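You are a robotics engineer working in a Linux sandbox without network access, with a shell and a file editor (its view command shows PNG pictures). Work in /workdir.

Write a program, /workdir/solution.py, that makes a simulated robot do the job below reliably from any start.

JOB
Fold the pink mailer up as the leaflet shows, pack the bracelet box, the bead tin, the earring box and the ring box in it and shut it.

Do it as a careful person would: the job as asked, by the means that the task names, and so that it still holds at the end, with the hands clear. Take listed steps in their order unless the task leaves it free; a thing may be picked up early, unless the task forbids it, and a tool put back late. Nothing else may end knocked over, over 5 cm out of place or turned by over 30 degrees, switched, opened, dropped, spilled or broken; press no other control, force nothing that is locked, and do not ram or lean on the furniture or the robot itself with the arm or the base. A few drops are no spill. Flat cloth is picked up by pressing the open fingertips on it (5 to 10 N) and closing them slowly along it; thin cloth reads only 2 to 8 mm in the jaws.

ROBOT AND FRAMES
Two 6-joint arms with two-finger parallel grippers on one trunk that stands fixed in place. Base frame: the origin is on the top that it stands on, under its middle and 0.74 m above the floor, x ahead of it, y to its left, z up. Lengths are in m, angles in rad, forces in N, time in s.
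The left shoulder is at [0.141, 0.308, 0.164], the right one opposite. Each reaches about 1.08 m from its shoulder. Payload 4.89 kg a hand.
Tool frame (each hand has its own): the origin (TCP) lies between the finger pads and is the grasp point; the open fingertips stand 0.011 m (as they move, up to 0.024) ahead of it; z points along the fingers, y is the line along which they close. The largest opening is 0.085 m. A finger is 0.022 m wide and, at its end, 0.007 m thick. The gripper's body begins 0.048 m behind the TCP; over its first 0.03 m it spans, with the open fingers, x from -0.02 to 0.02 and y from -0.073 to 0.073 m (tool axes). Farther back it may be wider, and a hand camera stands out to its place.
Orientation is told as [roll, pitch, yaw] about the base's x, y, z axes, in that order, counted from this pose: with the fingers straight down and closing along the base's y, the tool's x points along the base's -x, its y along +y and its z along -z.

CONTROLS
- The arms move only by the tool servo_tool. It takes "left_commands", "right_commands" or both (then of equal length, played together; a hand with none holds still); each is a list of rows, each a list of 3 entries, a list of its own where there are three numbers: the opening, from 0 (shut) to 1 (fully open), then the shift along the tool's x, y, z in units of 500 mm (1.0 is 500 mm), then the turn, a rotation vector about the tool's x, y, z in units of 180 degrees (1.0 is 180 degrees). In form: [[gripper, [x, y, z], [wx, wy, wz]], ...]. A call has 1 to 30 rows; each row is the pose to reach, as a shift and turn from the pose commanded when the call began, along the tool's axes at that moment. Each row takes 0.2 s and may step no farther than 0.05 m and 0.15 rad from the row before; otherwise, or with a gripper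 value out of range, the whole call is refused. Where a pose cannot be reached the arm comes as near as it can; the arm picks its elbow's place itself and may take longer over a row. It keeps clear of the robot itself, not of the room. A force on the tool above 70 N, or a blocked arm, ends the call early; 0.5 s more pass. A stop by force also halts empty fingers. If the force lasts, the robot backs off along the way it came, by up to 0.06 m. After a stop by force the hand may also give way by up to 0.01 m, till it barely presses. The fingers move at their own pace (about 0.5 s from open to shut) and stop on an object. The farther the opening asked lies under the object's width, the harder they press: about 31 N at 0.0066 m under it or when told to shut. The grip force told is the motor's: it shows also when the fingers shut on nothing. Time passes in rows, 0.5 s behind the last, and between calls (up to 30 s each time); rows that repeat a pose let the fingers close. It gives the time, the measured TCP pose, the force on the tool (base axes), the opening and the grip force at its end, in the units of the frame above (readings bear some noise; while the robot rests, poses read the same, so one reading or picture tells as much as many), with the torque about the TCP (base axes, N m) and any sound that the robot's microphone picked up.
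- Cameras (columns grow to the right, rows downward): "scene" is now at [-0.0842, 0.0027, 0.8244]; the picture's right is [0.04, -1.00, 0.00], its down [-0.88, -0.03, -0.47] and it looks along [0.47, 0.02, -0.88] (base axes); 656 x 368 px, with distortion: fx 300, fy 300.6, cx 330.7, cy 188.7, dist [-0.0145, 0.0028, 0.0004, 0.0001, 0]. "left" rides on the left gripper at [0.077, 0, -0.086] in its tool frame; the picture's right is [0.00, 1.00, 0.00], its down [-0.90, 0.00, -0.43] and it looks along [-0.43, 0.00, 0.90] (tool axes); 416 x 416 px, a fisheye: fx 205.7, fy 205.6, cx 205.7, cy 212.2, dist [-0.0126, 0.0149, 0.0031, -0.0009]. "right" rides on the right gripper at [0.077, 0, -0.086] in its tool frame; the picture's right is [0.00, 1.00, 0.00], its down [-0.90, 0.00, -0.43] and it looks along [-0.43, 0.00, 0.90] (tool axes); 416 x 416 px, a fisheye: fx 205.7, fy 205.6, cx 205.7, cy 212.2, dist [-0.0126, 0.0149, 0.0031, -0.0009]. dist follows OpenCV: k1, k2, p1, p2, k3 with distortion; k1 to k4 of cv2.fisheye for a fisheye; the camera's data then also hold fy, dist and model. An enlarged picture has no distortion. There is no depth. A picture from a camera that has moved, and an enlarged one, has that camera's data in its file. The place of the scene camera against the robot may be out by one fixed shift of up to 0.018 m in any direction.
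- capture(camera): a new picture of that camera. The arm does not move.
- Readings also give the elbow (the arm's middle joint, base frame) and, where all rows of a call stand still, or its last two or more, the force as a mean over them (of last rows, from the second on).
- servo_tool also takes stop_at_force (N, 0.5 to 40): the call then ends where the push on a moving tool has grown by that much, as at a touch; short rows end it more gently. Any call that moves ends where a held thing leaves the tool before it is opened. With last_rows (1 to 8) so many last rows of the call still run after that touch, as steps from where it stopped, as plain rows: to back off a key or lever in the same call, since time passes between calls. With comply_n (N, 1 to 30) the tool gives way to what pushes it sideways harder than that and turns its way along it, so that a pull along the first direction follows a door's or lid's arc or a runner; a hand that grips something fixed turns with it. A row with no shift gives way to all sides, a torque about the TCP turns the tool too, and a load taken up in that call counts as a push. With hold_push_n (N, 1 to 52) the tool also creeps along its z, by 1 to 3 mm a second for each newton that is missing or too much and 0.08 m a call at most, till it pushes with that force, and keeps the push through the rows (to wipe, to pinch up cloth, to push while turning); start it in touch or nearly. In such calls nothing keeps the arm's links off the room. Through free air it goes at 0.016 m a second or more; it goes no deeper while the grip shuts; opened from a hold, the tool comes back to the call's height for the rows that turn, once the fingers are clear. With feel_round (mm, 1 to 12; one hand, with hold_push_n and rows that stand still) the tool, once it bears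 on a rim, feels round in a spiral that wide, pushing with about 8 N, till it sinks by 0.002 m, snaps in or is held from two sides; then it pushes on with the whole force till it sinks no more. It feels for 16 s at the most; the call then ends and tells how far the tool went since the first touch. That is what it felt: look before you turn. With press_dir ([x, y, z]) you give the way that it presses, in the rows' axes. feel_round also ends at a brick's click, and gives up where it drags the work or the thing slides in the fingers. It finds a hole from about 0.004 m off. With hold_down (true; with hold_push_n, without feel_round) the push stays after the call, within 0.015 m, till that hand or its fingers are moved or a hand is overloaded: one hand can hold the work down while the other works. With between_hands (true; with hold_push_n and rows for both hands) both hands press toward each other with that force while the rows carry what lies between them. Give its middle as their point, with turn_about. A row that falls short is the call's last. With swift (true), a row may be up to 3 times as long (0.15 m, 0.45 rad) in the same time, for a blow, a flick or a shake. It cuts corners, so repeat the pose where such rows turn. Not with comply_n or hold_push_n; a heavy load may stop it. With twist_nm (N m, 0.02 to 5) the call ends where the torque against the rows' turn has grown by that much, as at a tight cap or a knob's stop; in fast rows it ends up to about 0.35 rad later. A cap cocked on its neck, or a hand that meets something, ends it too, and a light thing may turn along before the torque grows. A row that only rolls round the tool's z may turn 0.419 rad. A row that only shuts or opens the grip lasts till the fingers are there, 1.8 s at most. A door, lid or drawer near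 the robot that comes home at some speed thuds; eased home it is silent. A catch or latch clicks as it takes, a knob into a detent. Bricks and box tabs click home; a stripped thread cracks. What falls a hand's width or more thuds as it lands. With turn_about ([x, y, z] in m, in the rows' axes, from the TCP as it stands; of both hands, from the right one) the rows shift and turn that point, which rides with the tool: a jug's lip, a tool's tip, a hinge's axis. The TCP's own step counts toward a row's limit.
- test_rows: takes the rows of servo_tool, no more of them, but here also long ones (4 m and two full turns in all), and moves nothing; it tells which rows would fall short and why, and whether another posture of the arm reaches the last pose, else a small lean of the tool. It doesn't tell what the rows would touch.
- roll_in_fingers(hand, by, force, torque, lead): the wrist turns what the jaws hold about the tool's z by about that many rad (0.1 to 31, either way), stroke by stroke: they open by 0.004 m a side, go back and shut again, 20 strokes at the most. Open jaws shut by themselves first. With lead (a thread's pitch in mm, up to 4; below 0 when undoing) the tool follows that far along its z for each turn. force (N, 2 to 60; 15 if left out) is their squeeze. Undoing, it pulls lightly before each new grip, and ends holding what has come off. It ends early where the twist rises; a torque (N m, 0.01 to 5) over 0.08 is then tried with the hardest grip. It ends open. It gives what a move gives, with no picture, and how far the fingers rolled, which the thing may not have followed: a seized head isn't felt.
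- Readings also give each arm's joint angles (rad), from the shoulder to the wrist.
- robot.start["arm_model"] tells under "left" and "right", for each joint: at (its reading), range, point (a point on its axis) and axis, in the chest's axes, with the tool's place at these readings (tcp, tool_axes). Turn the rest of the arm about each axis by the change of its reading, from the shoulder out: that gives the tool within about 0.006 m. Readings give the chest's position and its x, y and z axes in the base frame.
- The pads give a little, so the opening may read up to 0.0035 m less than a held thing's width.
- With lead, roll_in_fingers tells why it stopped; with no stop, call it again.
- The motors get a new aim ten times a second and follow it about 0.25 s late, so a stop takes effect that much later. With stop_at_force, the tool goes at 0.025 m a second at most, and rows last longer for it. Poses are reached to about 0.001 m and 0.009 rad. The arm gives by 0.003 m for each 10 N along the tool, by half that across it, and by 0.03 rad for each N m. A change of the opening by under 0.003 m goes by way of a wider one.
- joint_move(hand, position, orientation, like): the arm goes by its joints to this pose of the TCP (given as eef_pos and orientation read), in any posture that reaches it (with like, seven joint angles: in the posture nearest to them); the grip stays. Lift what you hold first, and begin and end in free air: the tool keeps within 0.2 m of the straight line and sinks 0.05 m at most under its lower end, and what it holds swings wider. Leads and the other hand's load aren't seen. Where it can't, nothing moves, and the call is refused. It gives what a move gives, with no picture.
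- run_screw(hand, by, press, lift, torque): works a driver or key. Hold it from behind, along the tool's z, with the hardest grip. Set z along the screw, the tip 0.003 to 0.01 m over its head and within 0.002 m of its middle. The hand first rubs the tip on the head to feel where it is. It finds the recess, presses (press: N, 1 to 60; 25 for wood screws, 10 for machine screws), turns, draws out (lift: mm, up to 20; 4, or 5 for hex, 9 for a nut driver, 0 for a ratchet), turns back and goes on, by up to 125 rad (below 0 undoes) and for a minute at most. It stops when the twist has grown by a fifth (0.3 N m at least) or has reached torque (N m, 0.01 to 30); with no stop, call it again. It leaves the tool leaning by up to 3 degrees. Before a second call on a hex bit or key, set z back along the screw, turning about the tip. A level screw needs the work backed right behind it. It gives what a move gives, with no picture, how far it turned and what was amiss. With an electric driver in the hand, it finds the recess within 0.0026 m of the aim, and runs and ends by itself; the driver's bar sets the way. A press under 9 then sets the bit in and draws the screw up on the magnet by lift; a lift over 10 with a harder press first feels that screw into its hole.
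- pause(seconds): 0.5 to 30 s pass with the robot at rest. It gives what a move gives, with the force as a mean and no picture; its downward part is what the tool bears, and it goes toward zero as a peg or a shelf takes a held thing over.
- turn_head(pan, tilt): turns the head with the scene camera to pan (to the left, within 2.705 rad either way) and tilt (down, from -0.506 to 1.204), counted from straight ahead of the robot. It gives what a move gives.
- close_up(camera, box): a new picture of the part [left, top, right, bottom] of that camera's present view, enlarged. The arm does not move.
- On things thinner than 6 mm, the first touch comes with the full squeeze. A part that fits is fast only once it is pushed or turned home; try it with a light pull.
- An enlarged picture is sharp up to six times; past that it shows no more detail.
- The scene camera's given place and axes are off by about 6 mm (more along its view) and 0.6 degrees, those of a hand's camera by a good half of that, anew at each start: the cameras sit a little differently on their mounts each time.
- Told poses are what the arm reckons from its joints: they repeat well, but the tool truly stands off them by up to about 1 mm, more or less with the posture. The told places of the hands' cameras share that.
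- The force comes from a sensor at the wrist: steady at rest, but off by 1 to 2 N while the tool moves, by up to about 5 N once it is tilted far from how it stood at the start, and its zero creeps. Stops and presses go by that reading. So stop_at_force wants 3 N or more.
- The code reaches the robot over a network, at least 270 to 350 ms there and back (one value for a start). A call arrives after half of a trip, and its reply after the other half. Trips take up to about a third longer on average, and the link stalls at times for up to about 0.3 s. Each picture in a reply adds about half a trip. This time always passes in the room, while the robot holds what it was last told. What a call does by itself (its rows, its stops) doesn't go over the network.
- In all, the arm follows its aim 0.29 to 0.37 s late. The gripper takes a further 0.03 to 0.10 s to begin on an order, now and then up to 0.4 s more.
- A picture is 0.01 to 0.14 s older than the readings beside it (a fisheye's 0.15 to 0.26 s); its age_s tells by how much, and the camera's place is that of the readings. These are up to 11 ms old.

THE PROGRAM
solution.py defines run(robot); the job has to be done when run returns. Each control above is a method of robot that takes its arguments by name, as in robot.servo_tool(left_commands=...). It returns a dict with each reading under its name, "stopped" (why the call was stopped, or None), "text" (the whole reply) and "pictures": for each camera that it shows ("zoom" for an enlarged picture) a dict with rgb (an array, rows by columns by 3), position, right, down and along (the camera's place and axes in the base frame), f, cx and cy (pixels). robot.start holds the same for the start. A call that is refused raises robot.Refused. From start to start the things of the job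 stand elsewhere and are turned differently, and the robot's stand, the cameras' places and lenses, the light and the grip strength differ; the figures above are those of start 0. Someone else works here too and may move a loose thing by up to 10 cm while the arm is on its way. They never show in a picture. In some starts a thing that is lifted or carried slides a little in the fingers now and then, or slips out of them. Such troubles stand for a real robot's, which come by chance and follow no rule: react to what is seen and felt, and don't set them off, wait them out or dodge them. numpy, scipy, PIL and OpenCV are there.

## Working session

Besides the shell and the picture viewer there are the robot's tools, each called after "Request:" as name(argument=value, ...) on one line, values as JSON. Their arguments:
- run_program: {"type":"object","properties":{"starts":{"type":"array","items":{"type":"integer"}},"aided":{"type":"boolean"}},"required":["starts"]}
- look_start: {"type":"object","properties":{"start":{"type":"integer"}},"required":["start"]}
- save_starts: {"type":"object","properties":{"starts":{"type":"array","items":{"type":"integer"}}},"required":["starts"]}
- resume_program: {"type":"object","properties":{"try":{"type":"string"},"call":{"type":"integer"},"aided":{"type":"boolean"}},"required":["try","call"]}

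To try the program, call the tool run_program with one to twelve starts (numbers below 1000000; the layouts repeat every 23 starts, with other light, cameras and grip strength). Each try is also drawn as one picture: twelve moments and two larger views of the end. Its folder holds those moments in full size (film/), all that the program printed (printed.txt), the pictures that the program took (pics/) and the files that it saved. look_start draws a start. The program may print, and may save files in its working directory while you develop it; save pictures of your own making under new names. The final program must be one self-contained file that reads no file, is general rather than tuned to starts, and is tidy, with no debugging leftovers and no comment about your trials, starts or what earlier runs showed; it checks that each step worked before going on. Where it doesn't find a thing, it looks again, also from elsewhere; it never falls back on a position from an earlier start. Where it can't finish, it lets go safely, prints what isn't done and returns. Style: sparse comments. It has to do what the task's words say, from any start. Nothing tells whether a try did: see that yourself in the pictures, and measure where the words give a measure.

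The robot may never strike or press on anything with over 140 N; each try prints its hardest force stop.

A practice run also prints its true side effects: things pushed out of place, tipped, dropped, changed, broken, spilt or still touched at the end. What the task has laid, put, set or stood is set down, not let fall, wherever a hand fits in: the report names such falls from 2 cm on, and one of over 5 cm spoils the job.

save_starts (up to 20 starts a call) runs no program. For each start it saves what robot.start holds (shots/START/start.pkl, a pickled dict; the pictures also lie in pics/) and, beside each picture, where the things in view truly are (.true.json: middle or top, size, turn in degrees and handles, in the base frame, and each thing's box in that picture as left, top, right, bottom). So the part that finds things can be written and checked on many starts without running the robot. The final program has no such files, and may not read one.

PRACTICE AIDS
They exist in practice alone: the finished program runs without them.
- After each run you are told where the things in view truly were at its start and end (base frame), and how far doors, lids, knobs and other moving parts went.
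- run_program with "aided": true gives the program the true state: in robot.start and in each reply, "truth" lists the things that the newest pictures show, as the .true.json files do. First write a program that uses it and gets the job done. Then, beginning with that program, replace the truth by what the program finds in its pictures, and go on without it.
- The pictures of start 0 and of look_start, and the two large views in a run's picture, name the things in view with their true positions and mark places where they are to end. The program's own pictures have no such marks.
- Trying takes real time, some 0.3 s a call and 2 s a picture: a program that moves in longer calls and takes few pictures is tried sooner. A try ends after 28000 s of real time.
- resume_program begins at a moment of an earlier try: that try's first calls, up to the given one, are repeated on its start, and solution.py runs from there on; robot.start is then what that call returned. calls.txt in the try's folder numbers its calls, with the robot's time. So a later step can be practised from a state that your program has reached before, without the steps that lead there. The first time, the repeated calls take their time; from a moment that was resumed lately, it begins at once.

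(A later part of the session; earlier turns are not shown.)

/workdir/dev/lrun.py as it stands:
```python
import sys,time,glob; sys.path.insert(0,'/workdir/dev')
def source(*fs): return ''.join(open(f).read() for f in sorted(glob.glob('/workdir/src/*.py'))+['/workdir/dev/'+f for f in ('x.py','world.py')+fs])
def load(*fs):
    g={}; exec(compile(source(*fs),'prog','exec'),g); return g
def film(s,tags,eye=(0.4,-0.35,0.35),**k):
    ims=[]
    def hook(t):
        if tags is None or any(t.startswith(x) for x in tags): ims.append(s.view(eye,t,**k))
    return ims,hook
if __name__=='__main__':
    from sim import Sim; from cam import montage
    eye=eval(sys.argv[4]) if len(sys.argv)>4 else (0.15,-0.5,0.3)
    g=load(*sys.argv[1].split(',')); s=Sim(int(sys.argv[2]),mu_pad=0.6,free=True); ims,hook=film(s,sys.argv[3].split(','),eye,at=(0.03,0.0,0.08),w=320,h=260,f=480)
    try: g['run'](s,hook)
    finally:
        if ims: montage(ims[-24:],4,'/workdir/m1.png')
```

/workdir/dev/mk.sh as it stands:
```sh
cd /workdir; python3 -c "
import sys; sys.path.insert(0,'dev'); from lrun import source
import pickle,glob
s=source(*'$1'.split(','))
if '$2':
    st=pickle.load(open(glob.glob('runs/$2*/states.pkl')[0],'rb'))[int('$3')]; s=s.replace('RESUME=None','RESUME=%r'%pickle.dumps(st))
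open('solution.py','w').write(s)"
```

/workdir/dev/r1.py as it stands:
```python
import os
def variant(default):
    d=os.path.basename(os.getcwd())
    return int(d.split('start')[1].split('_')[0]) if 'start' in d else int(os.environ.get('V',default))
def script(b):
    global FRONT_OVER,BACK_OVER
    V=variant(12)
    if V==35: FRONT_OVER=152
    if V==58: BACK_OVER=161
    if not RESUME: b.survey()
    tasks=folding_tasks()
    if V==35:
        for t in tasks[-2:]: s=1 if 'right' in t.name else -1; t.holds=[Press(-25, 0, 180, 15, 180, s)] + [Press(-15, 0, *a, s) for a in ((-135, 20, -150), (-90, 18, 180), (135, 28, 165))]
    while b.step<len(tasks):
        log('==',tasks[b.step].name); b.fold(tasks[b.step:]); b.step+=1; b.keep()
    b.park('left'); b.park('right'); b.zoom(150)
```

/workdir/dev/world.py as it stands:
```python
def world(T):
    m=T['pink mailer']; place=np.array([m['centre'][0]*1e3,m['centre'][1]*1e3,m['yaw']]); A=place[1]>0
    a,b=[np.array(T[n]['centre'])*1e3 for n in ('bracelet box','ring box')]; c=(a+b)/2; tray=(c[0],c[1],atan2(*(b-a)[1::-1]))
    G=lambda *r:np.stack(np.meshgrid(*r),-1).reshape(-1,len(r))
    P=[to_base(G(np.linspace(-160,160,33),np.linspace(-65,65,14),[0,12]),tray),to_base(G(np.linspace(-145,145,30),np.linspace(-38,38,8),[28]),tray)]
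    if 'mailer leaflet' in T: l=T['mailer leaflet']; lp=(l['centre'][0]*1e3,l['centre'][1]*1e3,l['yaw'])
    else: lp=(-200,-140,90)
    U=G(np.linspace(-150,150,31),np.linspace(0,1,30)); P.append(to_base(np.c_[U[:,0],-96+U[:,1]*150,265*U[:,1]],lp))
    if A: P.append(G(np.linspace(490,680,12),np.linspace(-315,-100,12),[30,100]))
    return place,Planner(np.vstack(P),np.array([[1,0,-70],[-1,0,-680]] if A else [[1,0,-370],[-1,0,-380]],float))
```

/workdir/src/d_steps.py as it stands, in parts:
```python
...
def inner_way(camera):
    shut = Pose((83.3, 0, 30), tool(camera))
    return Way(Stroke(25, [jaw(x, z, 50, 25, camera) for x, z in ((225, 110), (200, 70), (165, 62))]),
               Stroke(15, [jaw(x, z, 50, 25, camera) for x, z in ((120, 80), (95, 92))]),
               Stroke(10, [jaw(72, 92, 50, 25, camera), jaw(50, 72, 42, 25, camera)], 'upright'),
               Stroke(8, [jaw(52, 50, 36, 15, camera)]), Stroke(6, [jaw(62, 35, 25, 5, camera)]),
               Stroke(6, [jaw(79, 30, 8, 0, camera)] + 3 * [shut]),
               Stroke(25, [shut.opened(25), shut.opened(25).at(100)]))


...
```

```bash
cd /workdir && cat dev/py; tail -30 log.txt | cut -c1-170
```

```text
#!/bin/bash
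cd /workdir; PYTHONPATH=$PYTHONPATH:/workdir/dev OMP_NUM_THREADS=1 OPENBLAS_NUM_THREADS=1 exec python3 "$@"
137 follow t262/70 [12 -0 1 0] rfe=76 riw=52 row=8 rwt=36 | l[187.9  -0.   52.1] F[0.9 0.2 2.1] w50
    > touch left back/right inner wall, left front ear/right inner
138 follow t264/70 [12 -0 1 0] bw=66 rbe=78 rfe=84 riw=40 row=67 rwt=30 | l[117.8   0.   81.6] F[0.3 0.  0.4] w50
    > touch left back/right inner wall, left front ear/right inner
139 follow t265/71 [12 -0 1 0] fw=90 lfe=88 rfe=88 | r[-40.1 -56.1  29.3] F[-0.5 -0.4  1. ] w1
    > touch left front ear/right inner
140 follow t267/71 [12 -0 1 0] rbe=102 rfe=90 riw=23 row=91 rwt=66 | l[72.4  0.  73.8] F[ 6.5 -0.2 37. ] w42
    > touch left front ear/right inner
141 follow t269/71 [11 -0 1 0] rbe=95 riw=25 rwt149 follow t309/71 [2 1 1 1] bw=65 fw=75 lbe=88 lfe=88 low=87 rfe=72 row=42 | l[-89.8   0.  103.5] F[-0.8  0.  -0.2] w51
150 follow t310/72 [2 2 1 1] bw=68 fw=77 lbe=72 lfe=74 liw=-0 low=41 lwt=-0 | l[-154.4   -0.   132.6] F[-0. -0. -0.] w51
151 let_go t312/72 [3 3 1 2] rfe=73 | r[49.6  0.  94.6] F[-0.  0.  0.] w0
   place [372.4  81.4 -89.1]
== right inner wall
153 travel t318/73 [3 7 1 4]  | l[-63.9 -75.5  92.6] F[-0.  0. -0.] w34
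154 travel t321/73 [5 11 1 5]  | r[247.6   0.   99.4] F[-0.  0.  0.] w50
155 take_wall t323/73 [5 13 1 6]  | l[-40.  -60.9  28.5] F[-0.  0. -0.] w34
156 take_wall t324/73 [13 -0 1 0] fw=80 lfe=77 rfe=77 row=40 | l[-40. -61.  29.] F[0.1 1.6 3. ] w1
    > touch left front ear/left inner
157 follow t326/74 [13 -0 1 -0] rfe=72 riw=51 row=8 rwt=37 | r[187.9  -0.   52.1] F[ 0.9 -0.1  2.1] w50
    > touch left front ear/left inner, right back/right inner wall
158 follow t328/74 [13 -0 1 0] bw=66 rbe=79 rfe=84 riw=40 row=66 rwt=31 | r[117.7   0.   81.6] F[0.4 0.3 0.7] w50
    > touch left front ear/left inner, right back/right inner wall
159 follow t330/74 [13 0 1 0] fw=90 lfe=87 rfe=88 | l[-40.1 -56.   29.3] F[-0.5  0.1  2. ] w1
    > touch left front ear/left inner
160 follow t332/75 [12 -0 1 0] rbe=103 rfe=90 riw=22 row=91 rwt=66 | r[72.5  0.  73.9] F[ 6.6  0.5 40.9] w42
    > touch left front ear/left inner
161 follow t333/75 [11 -0 1 0] rbe=95 riw=25 rwt=53 | r[74.8 -0.1 71.4] F[ 2.3 -0.5  7. ] w36
    > stopped
    > touch left front ear/left inner
FAILED a move fell short: force
```

```bash
cd /workdir && cat > dev/py <<'EOF'
#!/bin/bash
cd ${AT:-/workdir}; PYTHONPATH=$PYTHONPATH:/workdir/dev OMP_NUM_THREADS=1 OPENBLAS_NUM_THREADS=1 exec python3 "$@"
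EOF
for s in 12 7; do mkdir -p /tmp/l$s; (AT=/tmp/l$s /workdir/dev/py /workdir/dev/lrun.py r1.py $s none >/dev/null 2>/tmp/l$s/err.txt &) ; done; sleep 100; grep -v "feel_edge\|hold_down" /tmp/l12/log.txt | cut -c1-170 | tail -22;  grep  "==\|FAIL\|place\|Err" /tmp/l7/log.txt | cut -c1-200; cat /tmp/l*/err.txt; grep -n "def \|class " dev/sim.py
```

```text
129 follow t244/64 [2 1 1 1] bw=65 fw=75 lbe=88 lfe=88 low=87 | r[-89.8   0.  103.5] F[-0.8  0.  -0.1] w51
130 follow t246/64 [2 2 1 1] bw=68 fw=78 lbe=72 lfe=74 liw=-0 low=41 lwt=-0 | r[-154.4    0.   132.6] F[-0. -0. -0.] w51
131 let_go t247/64 [3 3 1 2]  | l[49.6 -0.  94.6] F[-0.  0.  0.] w0
   place [ 288.6 -129.9  113.6]
== right inner wall
133 travel t254/65 [3 7 1 4]  | r[-63.9 -75.5  92.6] F[-0.  0. -0.] w34
134 travel t257/65 [4 11 1 5]  | l[247.6  -0.   99.4] F[-0.  0.  0.] w50
135 take_wall t258/65 [5 12 1 6]  | r[-40.  -60.9  28.5] F[-0.  0. -0.] w34
136 take_wall t260/65 [12 0 1 -0] fw=80 lfe=76 rfe=77 | r[-40.  -60.9  29. ] F[ 0.2 -1.   0.6] w1
    > touch left front ear/right inner
137 follow t262/66 [12 -0 1 0] rfe=76 riw=52 row=8 rwt=36 | l[187.9  -0.   52.1] F[0.9 0.2 2.1] w50
    > touch left back/right inner wall, left front ear/right inner
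138 follow t264/66 [12 -0 1 0] bw=66 rbe=78 rfe=84 riw=40 row=67 rwt=30 | l[117.8   0.   81.6] F[0.3 0.  0.4] w50
    > touch left back/right inner wall, left front ear/right inner
139 follow t265/66 [12 -0 1 0] fw=90 lfe=88 rfe=88 | r[-40.1 -56.1  29.3] F[-0.5 -0.4  1. ] w1
    > touch left front ear/right inner
140 follow t267/66 [12 -0 1 0] rbe=102 rfe=90 riw=23 row=91 rwt=66 | l[72.4  0.  73.8] F[ 6.5 -0.2 37. ] w42
    > touch left front ear/right inner
141 follow t269/67 [11 -0 1 0] rbe=95 riw=25 rwt=52 | l[75.  -0.  70.9] F[ 3.7 -0.5  6.2] w36
    > stopped
    > touch left front ear/right inner
FAILED a move fell short: force
== front wall
   place [ 28.4 207.4 -76.6]
   place [ 30.2 207.9 -76.7]
== lid
   place [250.1 108.  -36.6]
   place [249.7 107.4 -36.7]
== back wall
   place [228.7  82.9 -41.3]
== right front ear
   place [248.7  82.9 -31.4]
   place [248.6  83.1 -31.3]
== right back ear
   place [248.5  84.9 -29.7]
== right outer wall
   place [247.6  85.6 -29.6]
== left front ear
   place [367.6  85.8 -89.5]
   place [367.7  85.6 -89.5]
== left back ear
   place [369.1  84.7 -91.1]
== left outer wall
   place [372.4  81.4 -89.1]
== right inner wall
FAILED a move fell short: force
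6:def mx(P): return [(-x,y) for x,y in P]
9:def panels():
25:def tipz(w): return (24-56.83+np.sqrt(57.15**2-(w*500-6)**2))/1000
27:def xml(things,mu_pad,mu_card,mu_table):
29:    def body(name):
69:def eqs():
80:class Refused(Exception): pass
81:class Sim:
83:    def __init__(s,start=12,mailer=None,free=False,mu_pad=1.2,mu_card=0.6,mu_table=0.8,keep=0.57,stiff=1.0,rev=25,hard=0.3):
101:    def save(s): return pickle.dumps((s.S,s.d.qpos.copy(),s.d.qvel.copy(),s.d.time,s.d.ctrl.copy()))
102:    def load(s,b):
104:    def crease(s):
113:    def pose(s,h):
115:    def run(s,t,goal,stop=None):
142:    def servo_tool(s,left_commands=None,right_commands=None,stop_at_force=None,swift=False,**kw):
145:        def stop():
162:    def pause(s,seconds): s.run(min(seconds,1),dict(s.S['cmd'])); return s.reply()
163:    def capture(s,camera): return s.reply()
164:    def close_up(s,camera,box): return s.reply()
165:    def reply(s,stopped=None):
179:    def solids(s):
192:    def draw(s,eye,at,w=400,h=320,f=560,text=''):
213:    def view(s,eye=(0.4,-0.35,0.35),text='',at=(0,0,0.08),**k):
```

```bash
cd /workdir && sed -i 's/((225, 110), (200, 70), (165, 62))/((238, 105), (212, 62), (165, 58))/' src/d_steps.py && dev/mk.sh r1.py
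```

```text
(no output)
```

Request:
run_program(starts=[12,35,58,7,6,13], aided=true)

```text
start 12: the program ran to its end; ended at 126 s after 51 calls; force stops 0; side effects: none; picture: runs/022_start12/film.png
truly, at the start (base frame, m): pink mailer middle [0.247, -0.132, 0.001], turned 93.0 degrees; bracelet box middle [0.273, 0.222, 0.016], turned -104.0 degrees; pink mailer inside top [0.243, -0.133, 0.002], turned 93.0 degrees; bead tin middle [0.198, 0.238, 0.017], turned -107.0 degrees; earring box middle [0.12, 0.255, 0.017], turned -98.0 degrees; ring box middle [0.042, 0.273, 0.017], turned -106.0 degrees; pink mailer right front ear middle [0.327, -0.02, 0.001], turned to -0.0 degrees (shut 90.0, open 0.0); pink mailer front wall middle [0.334, -0.128, 0.001], turned to 0.0 degrees (shut 90.0, open 0.0); pink mailer right outer wall middle [0.242, -0.016, 0.001], turned to -0.0 degrees (shut 90.0, open 0.0); pink mailer right wall top middle [0.24, 0.018, 0.001], turned to 0.0 degrees (shut 90.0, open 0.0); pink mailer left front ear middle [0.338, -0.236, 0.001], turned to -0.0 degrees (shut 90.0, open 0.0); pink mailer right inner wall middle [0.239, 0.051, 0.001], turned to 0.0 degrees (shut 90.0, open 0.0); pink mailer left outer wall middle [0.253, -0.249, 0.001], turned to -0.0 degrees (shut 90.0, open 0.0); pink mailer right back ear middle [0.157, -0.028, 0.001], turned to 0.0 degrees (shut 90.0, open 0.0); pink mailer back wall middle [0.16, -0.137, 0.001], turned to -0.0 degrees (shut 90.0, open 0.0); pink mailer left wall top middle [0.255, -0.283, 0.001], turned to 0.0 degrees (shut 90.0, open 0.0)
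truly, at the end (base frame, m): pink mailer middle [0.393, -0.105, 0.001], turned 95.0 degrees; bracelet box middle [0.273, 0.222, 0.016], turned -104.0 degrees; pink mailer inside top [0.389, -0.105, 0.002], turned 95.0 degrees; bead tin middle [0.198, 0.238, 0.017], turned -107.0 degrees; earring box middle [0.12, 0.255, 0.017], turned -98.0 degrees; ring box middle [0.042, 0.273, 0.017], turned -106.0 degrees; pink mailer tuck flap middle [0.226, -0.12, 0.164], turned to -1.3 degrees (shut 90.0, open 0.0); pink mailer lid middle [0.279, -0.115, 0.101], turned to -18.3 degrees (shut 90.0, open 0.0); pink mailer left lid wing middle [0.287, -0.215, 0.102], turned to 0.0 degrees (shut 90.0, open 0.0); pink mailer right lid wing middle [0.27, -0.015, 0.102], turned to 0.2 degrees (shut 90.0, open 0.0); pink mailer front wall middle [0.455, -0.1, 0.031], turned to 78.6 degrees (shut 90.0, open 0.0); pink mailer back wall middle [0.326, -0.111, 0.03], turned to 68.3 degrees (shut 90.0, open 0.0); mailer leaflet middle [-0.175, -0.124, 0.133], turned 91.0 degrees; pink mailer left back ear middle [0.335, -0.219, 0.028], turned to -1.3 degrees (shut 90.0, open 0.0); pink mailer left front ear middle [0.467, -0.207, 0.029], turned to -7.8 degrees (shut 90.0, open 0.0); pink mailer right back ear middle [0.316, -0.003, 0.028], turned to -1.2 degrees (shut 90.0, open 0.0)
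truly, parts that move: pink mailer right front ear turns from 90 (shut) to 0 (open) degrees: -0 at the start, -23.4 to -0 on the way, -7.8 at the end; pink mailer front wall turns from 90 (shut) to 0 (open) degrees: 0 at the start, 0 to 148.6 on the way, 78.6 at the end; pink mailer right outer wall turns from 90 (shut) to 0 (open) degrees: -0 at the start, -0 to 0.3 on the way, 0 at the end; pink mailer right wall top turns from 90 (shut) to 0 (open) degrees: 0 at the start, 0 to 0 on the way, -0 at the end; pink mailer left front ear turns from 90 (shut) to 0 (open) degrees: -0 at the start, -23.4 to -0 on the way, -7.8 at the end; pink mailer right inner wall turns from 90 (shut) to 0 (open) degrees: 0 at the start, 0 to 0 on the way, 0 at the end; pink mailer left outer wall turns from 90 (shut) to 0 (open) degrees: -0 at the start, -0 to 0.1 on the way, 0 at the end; pink mailer right back ear turns from 90 (shut) to 0 (open) degrees: 0 at the start, -2 to 0.2 on the way, -1.2 at the end

start 35: the program ran to its end; ended at 137 s after 58 calls; force stops 0; side effects: none; picture: runs/022_start35/film.png
truly, at the start (base frame, m): pink mailer middle [0.247, -0.132, 0.001], turned 93.0 degrees; bracelet box middle [0.273, 0.222, 0.016], turned -104.0 degrees; pink mailer inside top [0.243, -0.133, 0.002], turned 93.0 degrees; bead tin middle [0.198, 0.238, 0.017], turned -107.0 degrees; earring box middle [0.12, 0.255, 0.017], turned -98.0 degrees; ring box middle [0.042, 0.273, 0.017], turned -106.0 degrees; pink mailer right front ear middle [0.327, -0.02, 0.001], turned to -0.0 degrees (shut 90.0, open 0.0); pink mailer front wall middle [0.334, -0.128, 0.001], turned to 0.0 degrees (shut 90.0, open 0.0); pink mailer left front ear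 middle [0.338, -0.236, 0.001], turned to -0.0 degrees (shut 90.0, open 0.0); pink mailer right outer wall middle [0.242, -0.016, 0.001], turned to -0.0 degrees (shut 90.0, open 0.0); pink mailer right wall top middle [0.24, 0.018, 0.001], turned to 0.0 degrees (shut 90.0, open 0.0); pink mailer right inner wall middle [0.239, 0.051, 0.001], turned to 0.0 degrees (shut 90.0, open 0.0)
truly, at the end (base frame, m): pink mailer middle [0.386, -0.112, 0.001], turned 90.0 degrees; bracelet box middle [0.273, 0.222, 0.016], turned -104.0 degrees; pink mailer inside top [0.382, -0.112, 0.002], turned 90.0 degrees; bead tin middle [0.198, 0.238, 0.017], turned -107.0 degrees; earring box middle [0.12, 0.255, 0.017], turned -98.0 degrees; ring box middle [0.042, 0.273, 0.017], turned -106.0 degrees; pink mailer tuck flap middle [0.219, -0.111, 0.164], turned to -1.3 degrees (shut 90.0, open 0.0); pink mailer lid middle [0.272, -0.111, 0.101], turned to -17.8 degrees (shut 90.0, open 0.0); pink mailer right lid wing middle [0.272, -0.01, 0.102], turned to 0.1 degrees (shut 90.0, open 0.0); pink mailer left lid wing middle [0.271, -0.212, 0.102], turned to 0.1 degrees (shut 90.0, open 0.0); pink mailer front wall middle [0.448, -0.112, 0.031], turned to 79.8 degrees (shut 90.0, open 0.0); pink mailer back wall middle [0.319, -0.111, 0.03], turned to 68.2 degrees (shut 90.0, open 0.0); mailer leaflet middle [-0.175, -0.124, 0.133], turned 91.0 degrees; pink mailer right front ear middle [0.453, -0.004, 0.029], turned to -11.3 degrees (shut 90.0, open 0.0); pink mailer right back ear middle [0.319, -0.003, 0.028], turned to -1.3 degrees (shut 90.0, open 0.0); pink mailer left front ear middle [0.452, -0.22, 0.029], turned to -11.3 degrees (shut 90.0, open 0.0)
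truly, parts that move: pink mailer right front ear turns from 90 (shut) to 0 (open) degrees: -0 at the start, -30.5 to -0 on the way, -11.3 at the end; pink mailer front wall turns from 90 (shut) to 0 (open) degrees: 0 at the start, 0 to 151.3 on the way, 79.8 at the end; pink mailer left front ear turns from 90 (shut) to 0 (open) degrees: -0 at the start, -30.5 to -0 on the way, -11.3 at the end; pink mailer right outer wall turns from 90 (shut) to 0 (open) degrees: -0 at the start, -0 to 0.2 on the way, 0.1 at the end; pink mailer right wall top turns from 90 (shut) to 0 (open) degrees: 0 at the start, 0 to 0 on the way, -0 at the end; pink mailer right inner wall turns from 90 (shut) to 0 (open) degrees: 0 at the start, 0 to 0 on the way, 0 at the end; pink mailer back wall turns from 90 (shut) to 0 (open) degrees: -0 at the start, -0 to 138.9 on the way, 68.2 at the end; pink mailer left back ear turns from 90 (shut) to 0 (open) degrees: 0 at the start, -1.7 to 0.2 on the way, -1.3 at the end

start 58: the program ran to its end; ended at 64 s after 23 calls; force stops 0; side effects: none; picture: runs/022_start58/film.png
truly, at the start (base frame, m): pink mailer middle [0.247, -0.132, 0.001], turned 93.0 degrees; bracelet box middle [0.273, 0.222, 0.016], turned -104.0 degrees; pink mailer inside top [0.243, -0.133, 0.002], turned 93.0 degrees; bead tin middle [0.198, 0.238, 0.017], turned -107.0 degrees; earring box middle [0.12, 0.255, 0.017], turned -98.0 degrees; ring box middle [0.042, 0.273, 0.017], turned -106.0 degrees; pink mailer right front ear middle [0.327, -0.02, 0.001], turned to -0.0 degrees (shut 90.0, open 0.0); pink mailer front wall middle [0.334, -0.128, 0.001], turned to 0.0 degrees (shut 90.0, open 0.0); pink mailer right outer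 wall middle [0.242, -0.016, 0.001], turned to -0.0 degrees (shut 90.0, open 0.0); pink mailer right wall top middle [0.24, 0.018, 0.001], turned to 0.0 degrees (shut 90.0, open 0.0); pink mailer right inner wall middle [0.239, 0.051, 0.001], turned to 0.0 degrees (shut 90.0, open 0.0); pink mailer left front ear middle [0.338, -0.236, 0.001], turned to -0.0 degrees (shut 90.0, open 0.0)
truly, at the end (base frame, m): pink mailer middle [0.243, -0.133, 0.001], turned 93.0 degrees; bracelet box middle [0.273, 0.222, 0.016], turned -104.0 degrees; pink mailer inside top [0.239, -0.133, 0.002], turned 93.0 degrees; bead tin middle [0.198, 0.238, 0.017], turned -107.0 degrees; earring box middle [0.12, 0.255, 0.017], turned -98.0 degrees; ring box middle [0.042, 0.273, 0.017], turned -106.0 degrees; pink mailer front wall middle [0.329, -0.128, 0.001], turned to -0.0 degrees (shut 90.0, open 0.0); pink mailer right front ear middle [0.322, -0.02, 0.001], turned to 0.0 degrees (shut 90.0, open 0.0); pink mailer left front ear middle [0.334, -0.236, 0.001], turned to 0.0 degrees (shut 90.0, open 0.0); pink mailer back wall middle [0.156, -0.137, 0.001], turned to 0.0 degrees (shut 90.0, open 0.0); pink mailer right outer wall middle [0.237, -0.016, 0.001], turned to 0.0 degrees (shut 90.0, open 0.0); pink mailer left outer wall middle [0.249, -0.25, 0.001], turned to 0.0 degrees (shut 90.0, open 0.0); pink mailer right back ear middle [0.152, -0.029, 0.001], turned to 0.0 degrees (shut 90.0, open 0.0); pink mailer left back ear middle [0.163, -0.245, 0.001], turned to 0.0 degrees (shut 90.0, open 0.0); pink mailer right wall top middle [0.235, 0.017, 0.001], turned to -0.0 degrees (shut 90.0, open 0.0); pink mailer left wall top middle [0.251, -0.283, 0.001], turned to -0.0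 degrees (shut 90.0, open 0.0)
truly, parts that move: pink mailer right front ear turns from 90 (shut) to 0 (open) degrees: -0 at the start, -0 to -0 on the way, 0 at the end; pink mailer front wall turns from 90 (shut) to 0 (open) degrees: 0 at the start, 0 to 0 on the way, -0 at the end; pink mailer right outer wall turns from 90 (shut) to 0 (open) degrees: -0 at the start, -0 to -0 on the way, 0 at the end; pink mailer right wall top turns from 90 (shut) to 0 (open) degrees: 0 at the start, 0 to 0 on the way, -0 at the end; pink mailer right inner wall turns from 90 (shut) to 0 (open) degrees: 0 at the start, 0 to 0 on the way, 0 at the end; pink mailer left front ear turns from 90 (shut) to 0 (open) degrees: -0 at the start, -0 to -0 on the way, 0 at the end; pink mailer back wall turns from 90 (shut) to 0 (open) degrees: -0 at the start, -0 to -0 on the way, 0 at the end; pink mailer right back ear turns from 90 (shut) to 0 (open) degrees: 0 at the start, 0 to 0 on the way, 0 at the end

start 7: the program ran to its end; ended at 198 s after 70 calls; force stops 0; side effects: none; picture: runs/022_start7/film.png
truly, at the start (base frame, m): pink mailer middle [0.043, 0.153, 0.001], turned -78.0 degrees; bracelet box middle [0.212, -0.079, 0.016], turned 18.0 degrees; pink mailer inside top [0.047, 0.154, 0.002], turned -78.0 degrees; bead tin middle [0.238, -0.151, 0.017], turned 15.0 degrees; earring box middle [0.265, -0.227, 0.017], turned 24.0 degrees; ring box middle [0.292, -0.302, 0.017], turned 16.0 degrees; mailer leaflet middle [0.459, 0.148, 0.133], turned -91.0 degrees; purple beaded t-shirt middle [0.584, -0.201, 0.034], its own corners (two of the hem, then the upper outer ends) [[0.505, -0.209, 0.001], [0.576, -0.197, 0.001], [0.633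, -0.299, 0.001], [0.529, -0.125, 0.001]], the middle of its top edge [0.671, -0.225, 0.008], 20% lying open; pink mailer tuck flap middle [0.293, 0.205, 0.001], turned to -0.0 degrees (shut 90.0, open 0.0); pink mailer right lid wing middle [0.234, 0.09, 0.001], turned to 0.0 degrees (shut 90.0, open 0.0)
truly, at the end (base frame, m): pink mailer middle [0.239, 0.232, 0.001], turned 108.0 degrees; bracelet box middle [0.212, -0.079, 0.016], turned 18.0 degrees; pink mailer inside top [0.235, 0.231, 0.002], turned 108.0 degrees; bead tin middle [0.238, -0.151, 0.017], turned 15.0 degrees; earring box middle [0.265, -0.227, 0.017], turned 24.0 degrees; ring box middle [0.292, -0.302, 0.017], turned 16.0 degrees; pink mailer front wall middle [0.298, 0.252, 0.031], turned to 77.8 degrees (shut 90.0, open 0.0); pink mailer right front ear middle [0.266, 0.355, 0.029], turned to -4.3 degrees (shut 90.0, open 0.0); pink mailer left front ear middle [0.335, 0.15, 0.029], turned to -5.4 degrees (shut 90.0, open 0.0); pink mailer back wall middle [0.172, 0.21, 0.028], turned to 60.8 degrees (shut 90.0, open 0.0); pink mailer right outer wall middle [0.202, 0.343, 0.001], turned to 0.2 degrees (shut 90.0, open 0.0); pink mailer left outer wall middle [0.276, 0.121, 0.001], turned to 0.0 degrees (shut 90.0, open 0.0); pink mailer right back ear middle [0.137, 0.312, 0.026], turned to -3.3 degrees (shut 90.0, open 0.0); pink mailer left back ear middle [0.206, 0.107, 0.026], turned to -1.1 degrees (shut 90.0, open 0.0); mailer leaflet middle [0.459, 0.148, 0.133], turned -91.0 degrees; pink mailer lid middle [0.107, 0.188, 0.069], turned to -46.3 degrees (shut 90.0, open 0.0)
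truly, parts that move: pink mailer tuck flap turns from 90 (shut) to 0 (open) degrees: -0 at the start, -34.6 to 4.6 on the way, -19.2 at the end; pink mailer right lid wing turns from 90 (shut) to 0 (open) degrees: 0 at the start, 0 to 0.2 on the way, 0.2 at the end; pink mailer right back ear turns from 90 (shut) to 0 (open) degrees: 0 at the start, -9.4 to 0.2 on the way, -3.3 at the end; pink mailer lid turns from 90 (shut) to 0 (open) degrees: -0 at the start, -95.7 to 13.6 on the way, -46.3 at the end; pink mailer right inner wall turns from 90 (shut) to 0 (open) degrees: 0 at the start, 0 to 0 on the way, -0 at the end; pink mailer back wall turns from 90 (shut) to 0 (open) degrees: -0 at the start, -0 to 142 on the way, 60.8 at the end; pink mailer right outer wall turns from 90 (shut) to 0 (open) degrees: -0 at the start, -0 to 8.7 on the way, 0.2 at the end; pink mailer right front ear turns from 90 (shut) to 0 (open) degrees: -0 at the start, -19.4 to -0 on the way, -4.3 at the end

start 6: the program ran to its end; ended at 43 s after 15 calls; force stops 0; side effects: order box is still touched; picture: runs/022_start6/film.png
truly, at the start (base frame, m): pink mailer middle [0.098, 0.136, 0.001], turned -87.0 degrees; bracelet box middle [0.371, -0.264, 0.016], turned -98.0 degrees; pink mailer inside top [0.102, 0.136, 0.002], turned -87.0 degrees; bead tin middle [0.295, -0.256, 0.017], turned -101.0 degrees; earring box middle [0.215, -0.249, 0.017], turned -92.0 degrees; ring box middle [0.135, -0.241, 0.017], turned -100.0 degrees; mailer leaflet middle [0.477, 0.163, 0.133], turned -88.0 degrees; purple beaded t-shirt middle [0.584, -0.201, 0.034], its own corners (two of the hem, then the upper outer ends) [[0.505, -0.209, 0.001], [0.576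, -0.197, 0.001], [0.633, -0.298, 0.001], [0.53, -0.125, 0.001]], the middle of its top edge [0.671, -0.225, 0.008], 20% lying open; pink mailer tuck flap middle [0.353, 0.147, 0.001], turned to -0.0 degrees (shut 90.0, open 0.0); pink mailer right lid wing middle [0.276, 0.043, 0.001], turned to 0.0 degrees (shut 90.0, open 0.0)
truly, at the end (base frame, m): pink mailer middle [0.097, 0.196, 0.001], turned -88.0 degrees; bracelet box middle [0.371, -0.264, 0.016], turned -98.0 degrees; pink mailer inside top [0.101, 0.196, 0.002], turned -88.0 degrees; bead tin middle [0.295, -0.256, 0.017], turned -101.0 degrees; ring box middle [0.135, -0.241, 0.017], turned -100.0 degrees; pink mailer back wall middle [0.184, 0.199, 0.001], turned to 0.0 degrees (shut 90.0, open 0.0); pink mailer front wall middle [0.01, 0.194, 0.001], turned to 0.0 degrees (shut 90.0, open 0.0); pink mailer left back ear middle [0.179, 0.307, 0.001], turned to 0.0 degrees (shut 90.0, open 0.0); pink mailer right front ear middle [0.014, 0.086, 0.001], turned to 0.0 degrees (shut 90.0, open 0.0); pink mailer right back ear middle [0.185, 0.091, 0.001], turned to 0.0 degrees (shut 90.0, open 0.0); pink mailer left front ear middle [0.008, 0.302, 0.001], turned to 0.0 degrees (shut 90.0, open 0.0); pink mailer lid middle [0.269, 0.201, 0.001], turned to -0.0 degrees (shut 90.0, open 0.0); pink mailer left outer wall middle [0.093, 0.313, 0.001], turned to 0.0 degrees (shut 90.0, open 0.0); pink mailer right outer wall middle [0.1, 0.079, 0.001], turned to 0.0 degrees (shut 90.0, open 0.0); pink mailer left wall top middle [0.092, 0.347, 0.001], turned to 0.0 degrees (shut 90.0, open 0.0); pink mailer right wall top middle [0.101, 0.046, 0.001], turned to 0.0 degrees (shut 90.0, open 0.0)
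truly, parts that move: pink mailer tuck flap turns from 90 (shut) to 0 (open) degrees: -0 at the start, -0 to -0 on the way, -0 at the end; pink mailer right lid wing turns from 90 (shut) to 0 (open) degrees: 0 at the start, 0 to 0 on the way, 0 at the end; pink mailer right back ear turns from 90 (shut) to 0 (open) degrees: 0 at the start, 0 to 0 on the way, 0 at the end; pink mailer lid turns from 90 (shut) to 0 (open) degrees: -0 at the start, -0 to -0 on the way, -0 at the end; pink mailer back wall turns from 90 (shut) to 0 (open) degrees: -0 at the start, -0 to -0 on the way, 0 at the end; pink mailer right wall top turns from 90 (shut) to 0 (open) degrees: 0 at the start, 0 to 0 on the way, 0 at the end; pink mailer right outer wall turns from 90 (shut) to 0 (open) degrees: -0 at the start, -0 to -0 on the way, 0 at the end; pink mailer right inner wall turns from 90 (shut) to 0 (open) degrees: 0 at the start, 0 to 0 on the way, 0 at the end

start 13: the program ran to its end; ended at 34 s after 15 calls; force stops 0; side effects: order box is still touched; order box front is still touched; picture: runs/022_start13/film.png
truly, at the start (base frame, m): pink mailer middle [0.044, 0.156, 0.001], turned -96.0 degrees; bracelet box middle [0.33, -0.282, 0.016], turned -95.0 degrees; pink mailer inside top [0.048, 0.156, 0.002], turned -96.0 degrees; bead tin middle [0.253, -0.278, 0.017], turned -98.0 degrees; earring box middle [0.173, -0.274, 0.017], turned -89.0 degrees; ring box middle [0.093, -0.27, 0.017], turned -97.0 degrees; mailer leaflet middle [0.479, 0.149, 0.133], turned -99.0 degrees; pink mailer right lid wing middle [0.208, 0.039, 0.001], turned to 0.0 degrees (shut 90.0, open 0.0); purple beaded t-shirt middle [0.584, -0.201, 0.034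], its own corners (two of the hem, then the upper outer ends) [[0.505, -0.209, 0.001], [0.576, -0.197, 0.001], [0.633, -0.298, 0.001], [0.53, -0.125, 0.001]], the middle of its top edge [0.671, -0.225, 0.008], 20% lying open; pink mailer tuck flap middle [0.299, 0.131, 0.001], turned to -0.0 degrees (shut 90.0, open 0.0); pink mailer lid middle [0.216, 0.139, 0.001], turned to -0.0 degrees (shut 90.0, open 0.0); order tray middle [0.208, -0.276, 0.006], turned -93.0 degrees; pink mailer right back ear middle [0.119, 0.04, 0.001], turned to 0.0 degrees (shut 90.0, open 0.0); pink mailer back wall middle [0.131, 0.148, 0.001], turned to -0.0 degrees (shut 90.0, open 0.0); pink mailer left lid wing middle [0.227, 0.24, 0.001], turned to 0.0 degrees (shut 90.0, open 0.0)
truly, at the end (base frame, m): pink mailer middle [0.048, 0.191, 0.001], turned -96.0 degrees; bracelet box middle [0.33, -0.282, 0.016], turned -95.0 degrees; pink mailer inside top [0.052, 0.19, 0.002], turned -96.0 degrees; bead tin middle [0.253, -0.278, 0.017], turned -98.0 degrees; earring box middle [0.173, -0.274, 0.017], turned -89.0 degrees; ring box middle [0.093, -0.27, 0.017], turned -97.0 degrees; pink mailer front wall middle [-0.038, 0.199, 0.001], turned to -0.0 degrees (shut 90.0, open 0.0); pink mailer back wall middle [0.135, 0.182, 0.001], turned to 0.0 degrees (shut 90.0, open 0.0); pink mailer right front ear middle [-0.048, 0.092, 0.001], turned to 0.0 degrees (shut 90.0, open 0.0); pink mailer left front ear middle [-0.026, 0.307, 0.001], turned to 0.0 degrees (shut 90.0, open 0.0); pink mailer right back ear middle [0.122, 0.075, 0.001], turned to 0.0 degrees (shut 90.0, open 0.0); pink mailer left back ear middle [0.144, 0.29, 0.001], turned to 0.0 degrees (shut 90.0, open 0.0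); pink mailer lid middle [0.22, 0.174, 0.001], turned to -0.0 degrees (shut 90.0, open 0.0); pink mailer right outer wall middle [0.036, 0.074, 0.001], turned to 0.0 degrees (shut 90.0, open 0.0); pink mailer left outer wall middle [0.059, 0.307, 0.001], turned to 0.0 degrees (shut 90.0, open 0.0); pink mailer right wall top middle [0.033, 0.041, 0.001], turned to -0.0 degrees (shut 90.0, open 0.0)
truly, parts that move: pink mailer right lid wing turns from 90 (shut) to 0 (open) degrees: 0 at the start, 0 to 0 on the way, 0 at the end; pink mailer tuck flap turns from 90 (shut) to 0 (open) degrees: -0 at the start, -0 to -0 on the way, -0 at the end; pink mailer lid turns from 90 (shut) to 0 (open) degrees: -0 at the start, -0 to -0 on the way, -0 at the end; pink mailer right back ear turns from 90 (shut) to 0 (open) degrees: 0 at the start, 0 to 0 on the way, 0 at the end; pink mailer back wall turns from 90 (shut) to 0 (open) degrees: -0 at the start, -0 to -0 on the way, 0 at the end; pink mailer left lid wing turns from 90 (shut) to 0 (open) degrees: 0 at the start, 0 to 0 on the way, 0 at the end; pink mailer left back ear turns from 90 (shut) to 0 (open) degrees: 0 at the start, 0 to 0 on the way, 0 at the end; pink mailer right inner wall turns from 90 (shut) to 0 (open) degrees: 0 at the start, 0 to 0 on the way, -0 at the end
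```

```bash
cd /workdir; for s in 12 58 6 13; do echo "#### $s"; grep -v "travel" runs/022_start$s/log.txt | cut -c1-210 | tail -$([ $s = 12 ] && echo 48 || echo 14); done
```

```text
#### 12
8 feel_edge t18/26 [0 0 1 0]  | l[   1.1 -134.1    0.2] F[0.3 0.5 0.4] w51
9 feel_edge t19/27 [0 0 1 0]  | l[   0.8 -133.     0.3] F[0.4 0.6 0.3] w51
10 feel_edge t20/31 [0 0 1 0]  | l[   1.2 -131.4    0.2] F[0.5 0.2 0.1] w51
11 feel_edge t21/33 [0 0 1 0]  | l[   1.  -130.6    0.1] F[0.  0.6 0.1] w51
12 feel_edge t22/35 [0 0 1 0]  | l[   0.8 -130.4    0.1] F[ 0.7 -1.8  0.6] w51
13 follow t26/45 [0 0 3 -1]2 bw=2 fw=45 | l[  -0.3 -106.1   35.1] F[ 0.  -3.3  0.1] w51
14 follow t28/49 [0 0 3 -1]2  | l[   0.2 -104.6   36.4] F[ 0.6 -3.5 -0.2] w51
15 follow t31/55 [0 0 1 -1] fw=138 | l[  1.1 -31.3  28.1] F[-0.3 -3.   1.9] w51
16 press_to t33/59 [0 0 1 -1] bw=0 fw=149 lfe=-23 rfe=-23 | l[ 0.7 -8.9 30.6] F[-0.4 -5.5  3.5] w52
17 follow t35/64 [0 0 1 -1] fw=79 lfe=-8 rfe=-8 | l[  0.2 -81.9  95.4] F[-0.2  0.   0.9] w51
18 let_go t37/67 [0 0 1 -1]  | r[-0.3 46.8 95. ] F[ 0.1 -0.  -0.6] w0
   place [ 247. -132.   92.]
== lid
20 take_wall t59/104 [0 0 1 0]  | l[  1.  -59.9  28.1] F[-0.5  0.2  0.6] w34
21 take_wall t62/109 [0 0 1 0]  | l[  0.6 -59.9  28.3] F[-0.4  0.1  0.4] w2
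22 carry t64/114 [18 -61 1 0]  | l[  18.4 -121.1   28.1] F[-0.1  1.   1.8] w2
23 let_go t66/118 [0 0 1 0]  | l[  0.9 -72.4  96.5] F[ 0.1  0.7 -0.1] w30
   place [ 307. -112.   92.]
26 hold_down t73/126 [0 0 1 0]  | l[ 1.2 -6.5 10.8] F[-0.7 -0.8  0.4] w0
27 hold_down t74/128 [0 0 1 0]  | l[ 0.8 -5.5  6.4] F[ 2.  -3.7 11.7] w0
28 follow t76/132 [0 0 1 0]  | r[-19.4 282.6   5.3] F[ 0.4 -0.5  0.8] w51
29 feel_table t78/133 [0 0 1 0]  | r[-19.  282.8   1.4] F[-0.9  1.2  9.2] w52
30 feel_edge t79/136 [0 0 1 0]  | r[-19.6 300.9   0.1] F[-0.2 -0.4  0.7] w51
31 feel_edge t80/138 [0 0 1 0]  | r[-19.2 300.4   0.2] F[-0.3 -0.1  0.4] w51
32 feel_edge t82/141 [0 0 1 0]  | r[-18.9 299.1   0.1] F[-0.2 -0.1  0.1] w51
33 feel_edge t83/143 [0 0 1 0]  | r[-19.2 298.1   0.1] F[-0.4  0.   0.1] w51
34 feel_edge t84/145 [0 0 1 0]  | r[-19.1 296.8   0.2] F[-0.1  0.3 -0.1] w51
35 feel_edge t85/147 [0 0 1 0]  | r[-19.  296.5   0.1] F[-0.9  2.9  0.1] w51
36 follow t89/155 [-0 -1 1 0] bw=6 l=7 tf=3 | r[-17.7 286.8  35.3] F[-0.2  0.3  0.4] w51
37 follow t92/163 [-0 -1 1 0] bw=35 l=14 tf=5 | r[-18.2 218.9 148.8] F[-0.5  0.9  0.5] w51
38 follow t98/173 [0 0 1 0] bw=40 | r[-18.5 109.8 246.1] F[-0.2 -0.6  0.7] w51
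39 let_go t99/177 [0 0 1 0] l=0 tf=1 | l[  0.7 -48.2  88.5] F[-0.4 -0.5  0.7] w0
   place [ 307. -112.   92.]
== back wall
42 hold_down t106/184 [0 0 1 0]  | l[  1.4 -24.2   9. ] F[-0.4 -0.3  1.2] w0
43 hold_down t107/186 [0 0 1 0]  | l[  0.4 -23.4   3.4] F[ 3.4  1.5 11.1] w0
44 follow t109/190 [0 0 1 0]  | r[ -0.7 254.6  56.9] F[-0.  -0.4  2. ] w0
45 follow t112/195 [1 -4 1 -1] bw=49 | r[ -1.1 127.1  13.7] F[-0.  -0.6  3.5] w0
    > the right forearm leant on something, up to 10 N
46 follow t116/205 [-0 -4 1 -1] bw=138 l=-47 | r[-0.9 24.5 26.3] F[0.1 8.4 6.5] w0
47 let_go t118/210 [1 -7 1 -1] lbe=-2 l=-20 rbe=-2 tf=-1 | l[  0.8 -75.5 231.4] F[ 0.2 -0.   0. ] w0
48 follow t119/213 [4 -86 1 3] bw=77 | r[-0.3 12.2 32.5] F[ 0.1 -0.6  2.5] w0
49 press_to t121/216 [4 -86 1 3]  | r[-0.3  8.4 21.9] F[ 0.4 -0.3  2.8] w0
50 follow t123/219 [4 -86 1 3] bw=68 | r[-0.9 57.6 42. ] F[ 0.5 -1.4  2.2] w0
51 follow t126/221 [4 -86 1 3]  | r[ -1.3 244.7 164.5] F[-0.1 -0.6  0.9] w0
   place [ 393. -105.   95.]
== right front ear
FAILED found no place for the right front ear
#### 58
12 feel_edge t23/36 [0 0 1 0]  | l[   0.4 -130.7    1.8] F[ 0.8 -0.5  0.2] w51
13 feel_edge t24/41 [0 2 1 0]  | l[   1.  -129.2    1.9] F[ 0.4 -0.6  0.3] w51
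14 feel_edge t25/44 [-1 2 1 0]  | l[   0.9 -128.6    1.6] F[ 0.4 -1.   0.1] w51
15 follow t29/52 [-1 4 1 0]  | l[  -0.4 -103.8   37. ] F[ 0.7 -0.5 -0.8] w51
16 follow t31/56 [-1 4 1 0]  | l[  -0.5 -102.5   38. ] F[ 0.6 -0.  -0.8] w51
17 follow t34/61 [-1 4 1 0]  | l[  0.2 -29.1  29.2] F[ 0.7 -0.  -0.4] w51
18 press_to t36/65 [-1 4 1 0]  | l[ 0.4 -5.9 32. ] F[ 0.7 -2.  -0.9] w51
19 follow t38/70 [-1 4 1 0]  | l[  0.5 -80.8  97.3] F[ 0.8  0.1 -0.8] w51
20 let_go t40/72 [-1 4 1 0]  | r[-0.6 47.  94.9] F[-0.2  0.3  0.8] w0
   place [ 243. -133.   93.]
== lid
22 take_wall t62/111 [0 0 1 0]  | l[  0.5 -60.4  29.3] F[-0.4 -0.1  0.1] w34
23 take_wall t64/113 [0 0 1 0]  | l[  0.9 -60.3  29.1] F[ 0.   0.4 -0.4] w0
FAILED the left hand missed the front wall
#### 6
== front wall
3 follow t9/10 [0 0 1 0]  | l[115.5  62.7   8.7] F[0.  0.  0.4] w0
4 feel_table t10/12 [0 0 1 0]  | l[115.5  62.9   5.2] F[-1.1 -1.5  7.1] w0
5 follow t12/14 [0 0 1 0]  | l[152.6  62.6   9.7] F[-0.5 -0.1  0.2] w0
6 follow t14/20 [-60 2 1 -1]  | l[82.7 62.9  3.5] F[ 0.9 -0.1  0.2] w0
7 follow t16/24 [-60 2 1 -1]  | l[86.5 87.1 74.5] F[ 0.2  0.2 -0.2] w0
   place [ 97. 196. -88.]
13 hold_down t39/57 [0 0 1 0]  | r[ 0.  42.7 10. ] F[-0.9  0.6  0.4] w0
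14 hold_down t41/59 [0 0 1 0]  | r[-0.3 41.8  5.4] F[ 1.1  1.6 11.7] w0
15 follow t42/61 [0 0 1 0]  | l[   0.9 -116.7   16.7] F[0.2 0.1 0. ] w51
    > left hand out of reach, approached as far as the arm can: row 3 (row 3: the arm would meet the robot's body; short by 0.012 m and 0.0 rad)
FAILED a move fell short: out of reach
#### 13
== front wall
4 follow t11/15 [0 0 1 0]  | r[115.   63.   11.8] F[-0.2  0.3  0.3] w0
5 feel_table t13/17 [0 0 1 0]  | r[115.1  62.8   7.7] F[ 1.7 -0.8  6.5] w0
6 follow t14/19 [0 0 1 0]  | r[151.9  62.5  12.4] F[-0.4  0.3 -0.2] w0
7 follow t17/25 [-34 0 1 0]  | r[106.2  63.3   6.3] F[ 0.7 -0.1 -0.3] w0
8 follow t18/27 [-34 0 1 0]  | r[110.2 102.6  69.6] F[ 0.2 -0.4 -0.4] w0
   place [ 48. 190. -96.]
12 hold_down t29/42 [0 0 1 0]  | r[ 0.2 42.5 10.9] F[0.2 0.3 0.3] w0
13 hold_down t31/43 [-1 -0 1 0]  | r[-0.4 41.2  5.4] F[ 1.5  1.9 10.1] w0
14 follow t32/46 [-1 -0 1 0]  | l[   0.7 -116.7    4.9] F[-0.2  0.1  0.4] w52
15 feel_table t34/48 [-1 -0 1 0]  | l[   0.7 -116.6    2. ] F[ 0.2 -0.1  0.6] w52
    > left hand out of reach, approached as far as the arm can: row 1 (row 1: the arm would meet the robot's body; short by 0.003 m and 0.0 rad)
FAILED a move fell short: out of reach
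```

```bash
cd /workdir && for s in 7; do echo "#### $s"; grep -v "travel\|feel_edge" runs/022_start$s/log.txt | cut -c1-210 ; done; head -3 runs/022_start12/log.txt | cut -c1-900
```

```text
#### 7
== front wall
3 follow t9/10 [0 0 1 0]  | r[115.2  62.5   9.2] F[0.2 0.6 0.3] w0
4 feel_table t10/12 [0 0 1 0]  | r[115.2  62.6   5.1] F[ 2.1 -1.2  7.4] w0
5 follow t12/14 [0 0 1 0]  | r[151.8  62.8  10. ] F[-0.   0.4  0.2] w0
6 follow t15/20 [-59 -1 1 0]  | r[82.  63.   4.2] F[1.1 0.3 0.2] w0
7 follow t17/24 [-59 -1 1 0]  | r[85.9 86.4 74.6] F[ 0.4  0.  -0.5] w0
   place [ 30. 211. -78.]
11 hold_down t29/42 [0 0 1 0]  | r[ 1.5 42.7 11.8] F[0.3 0.5 1.4] w0
12 hold_down t30/44 [0 0 1 0]  | r[-0.3 41.4  5.7] F[2.4 2.6 8. ] w0
13 hold_down t32/46 [0 0 1 0]  | r[-0.4 41.4  5.6] F[ 2.4  1.2 10.7] w0
14 follow t34/49 [-1 0 1 0]  | l[  44.7 -116.5    5.1] F[0.3 0.3 0.7] w51
15 feel_table t35/54 [-1 0 1 0]  | l[  45.  -116.5    1.6] F[-1.1  0.2  7.6] w51
22 follow t47/75 [-1 2 1 0] fw=46 | l[  44.  -105.9   36.3] F[-0.2 -3.6  1. ] w51
23 follow t48/79 [-1 2 2 0]1  | l[  43.4 -105.    36.8] F[ 0.2 -3.1  1. ] w51
24 follow t52/84 [-1 2 1 0] fw=136 | l[ 44.1 -31.1  28.3] F[-0.6 -2.7  2.3] w51
25 press_to t54/87 [-1 2 1 0] fw=147 lfe=-19 rfe=-19 | l[44.4 -8.2 32.2] F[-0.4 -5.2  3.9] w51
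26 follow t56/92 [-1 2 1 0] fw=78 lfe=-5 rfe=-5 | l[ 43.8 -81.4  96.3] F[-0.5 -0.3  1. ] w51
27 let_go t58/94 [-1 2 1 0]  | r[20.4 74.3 91.5] F[0.2 0.3 0.4] w0
   place [ 32. 212. -78.]
== lid
32 take_wall t78/120 [0 0 1 0]  | l[ -0.  -61.5  28.6] F[ 0.2 -0.5  0.7] w34
33 take_wall t80/124 [0 0 1 0]  | l[ -0.1 -61.3  28.9] F[-0.  -0.1  1.3] w2
35 carry t90/154 [38 176 1 -180] fw=80 | l[ 37.7 236.3  28.7] F[-0.  -0.1  2.5] w2
36 let_go t92/158 [-1 0 1 0] fw=78 | l[  0.3 -72.8  97.4] F[-0.1  0.1  0. ] w30
   place [212. 211. 102.]
41 hold_down t110/184 [0 0 1 0]  | r[-0.  -7.5 12.1] F[-0.6 -0.9  0.3] w0
42 hold_down t111/185 [0 0 1 0]  | r[-0.2 -5.9  6.4] F[-2.1 -3.1 10.4] w0
43 follow t113/188 [0 0 1 0]  | l[ -0.7 283.1   5.1] F[-0.4  0.1  0.7] w51
44 feel_table t114/190 [0 0 1 0]  | l[ -0.9 283.    1.3] F[ 2.3 -0.2  6.6] w52
51 follow t126/212 [1 -0 1 0] bw=6 l=7 tf=3 | l[  0.1 287.1  36.1] F[0.9 1.3 0.2] w51
52 follow t129/218 [1 -0 1 0] bw=35 l=14 tf=5 | l[  0.5 219.4 148.9] F[0.2 2.  1. ] w51
53 follow t135/228 [1 -0 1 0] bw=40 l=0 tf=1 | l[ -0.2 110.7 246.2] F[0.2 0.3 1.2] w52
54 let_go t136/230 [1 -0 1 0]  | r[ -0.4 -48.5  89.2] F[-0.8 -0.3 -0.2] w0
   place [212. 212. 102.]
== back wall
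57 hold_down t143/239 [0 0 1 0]  | r[ -0.3 -24.1   9.6] F[-0.6 -0.2  0.3] w0
58 hold_down t144/240 [0 0 1 0]  | r[  0.1 -23.8   3.8] F[-2.7  0.2 10.3] w0
59 follow t146/244 [0 0 1 0]  | l[-45.1 254.6  57.4] F[0.6 1.2 0.9] w0
60 follow t149/249 [0 0 1 0] bw=54 l=-7 tf=-18 | l[-44.9 127.9  14.6] F[0.5 3.9 1.1] w0
61 follow t153/257 [-1 -19 10 11]6 bw=142 fw=96 lbe=-6 l=-96 rbe=-9 rfe=-18 tf=-35 | l[-48.5  21.8  22. ] F[-24.2  14.7 -18.7] w0
    > the left forearm leant on something, up to 67 N
    > hardest press of base, trunk or arm so far: 67 N
62 let_go t155/263 [9 -75 39 18]17 bw=102 lbe=-2 low=2 l=-65 rbe=-7 row=9 tf=-15 | r[ -0.2 -76.  232. ] F[-0.6 -0.2  0.2] w0
    > the left forearm leant on something, up to 41 N
    > hardest press of base, trunk or arm so far: 67 N
63 follow t157/266 [16 -84 46 21]20 l=-59 tf=-13 | l[-45.3  12.7  33.4] F[1.1 2.1 1.7] w0
    > hardest press of base, trunk or arm so far: 67 N
64 press_to t158/268 [37 -101 58 25]25 bw=94 fw=78 tf=-10 | l[-45.5   8.2  22.5] F[0.7 1.4 1.9] w0
    > hardest press of base, trunk or arm so far: 67 N
65 follow t161/272 [13 -43 19 11]8 bw=79 l=-43 rbe=-3 row=3 tf=-20 | l[-45.2  58.1  42.4] F[1.2 0.6 1.5] w0
    > hardest press of base, trunk or arm so far: 67 N
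66 follow t164/276 [15 -31 1 7] bw=62 rfe=-4 | l[-45.4 245.  165. ] F[0.8 0.2 0.7] w0
    > hardest press of base, trunk or arm so far: 67 N
   place [239. 233. 109.]
== right front ear
    > hardest press of base, trunk or arm so far: 67 N
    > hardest press of base, trunk or arm so far: 67 N
    > right hand out of reach, approached as far as the arm can: row 23 (row 23: the arm would meet the other arm; short by 0.023 m and 0.07 rad)
    > hardest press of base, trunk or arm so far: 67 N
FAILED a move fell short: out of reach
== front wall
1 travel t2/3 [0 0 1 0]  | r[-0.5 46.6 95.6] F[ 0.3 -0.   0.4] w0
3 travel t10/12 [0 0 1 0]  | l[   0.9 -115.7   59.3] F[0.8 0.1 0.5] w51
```

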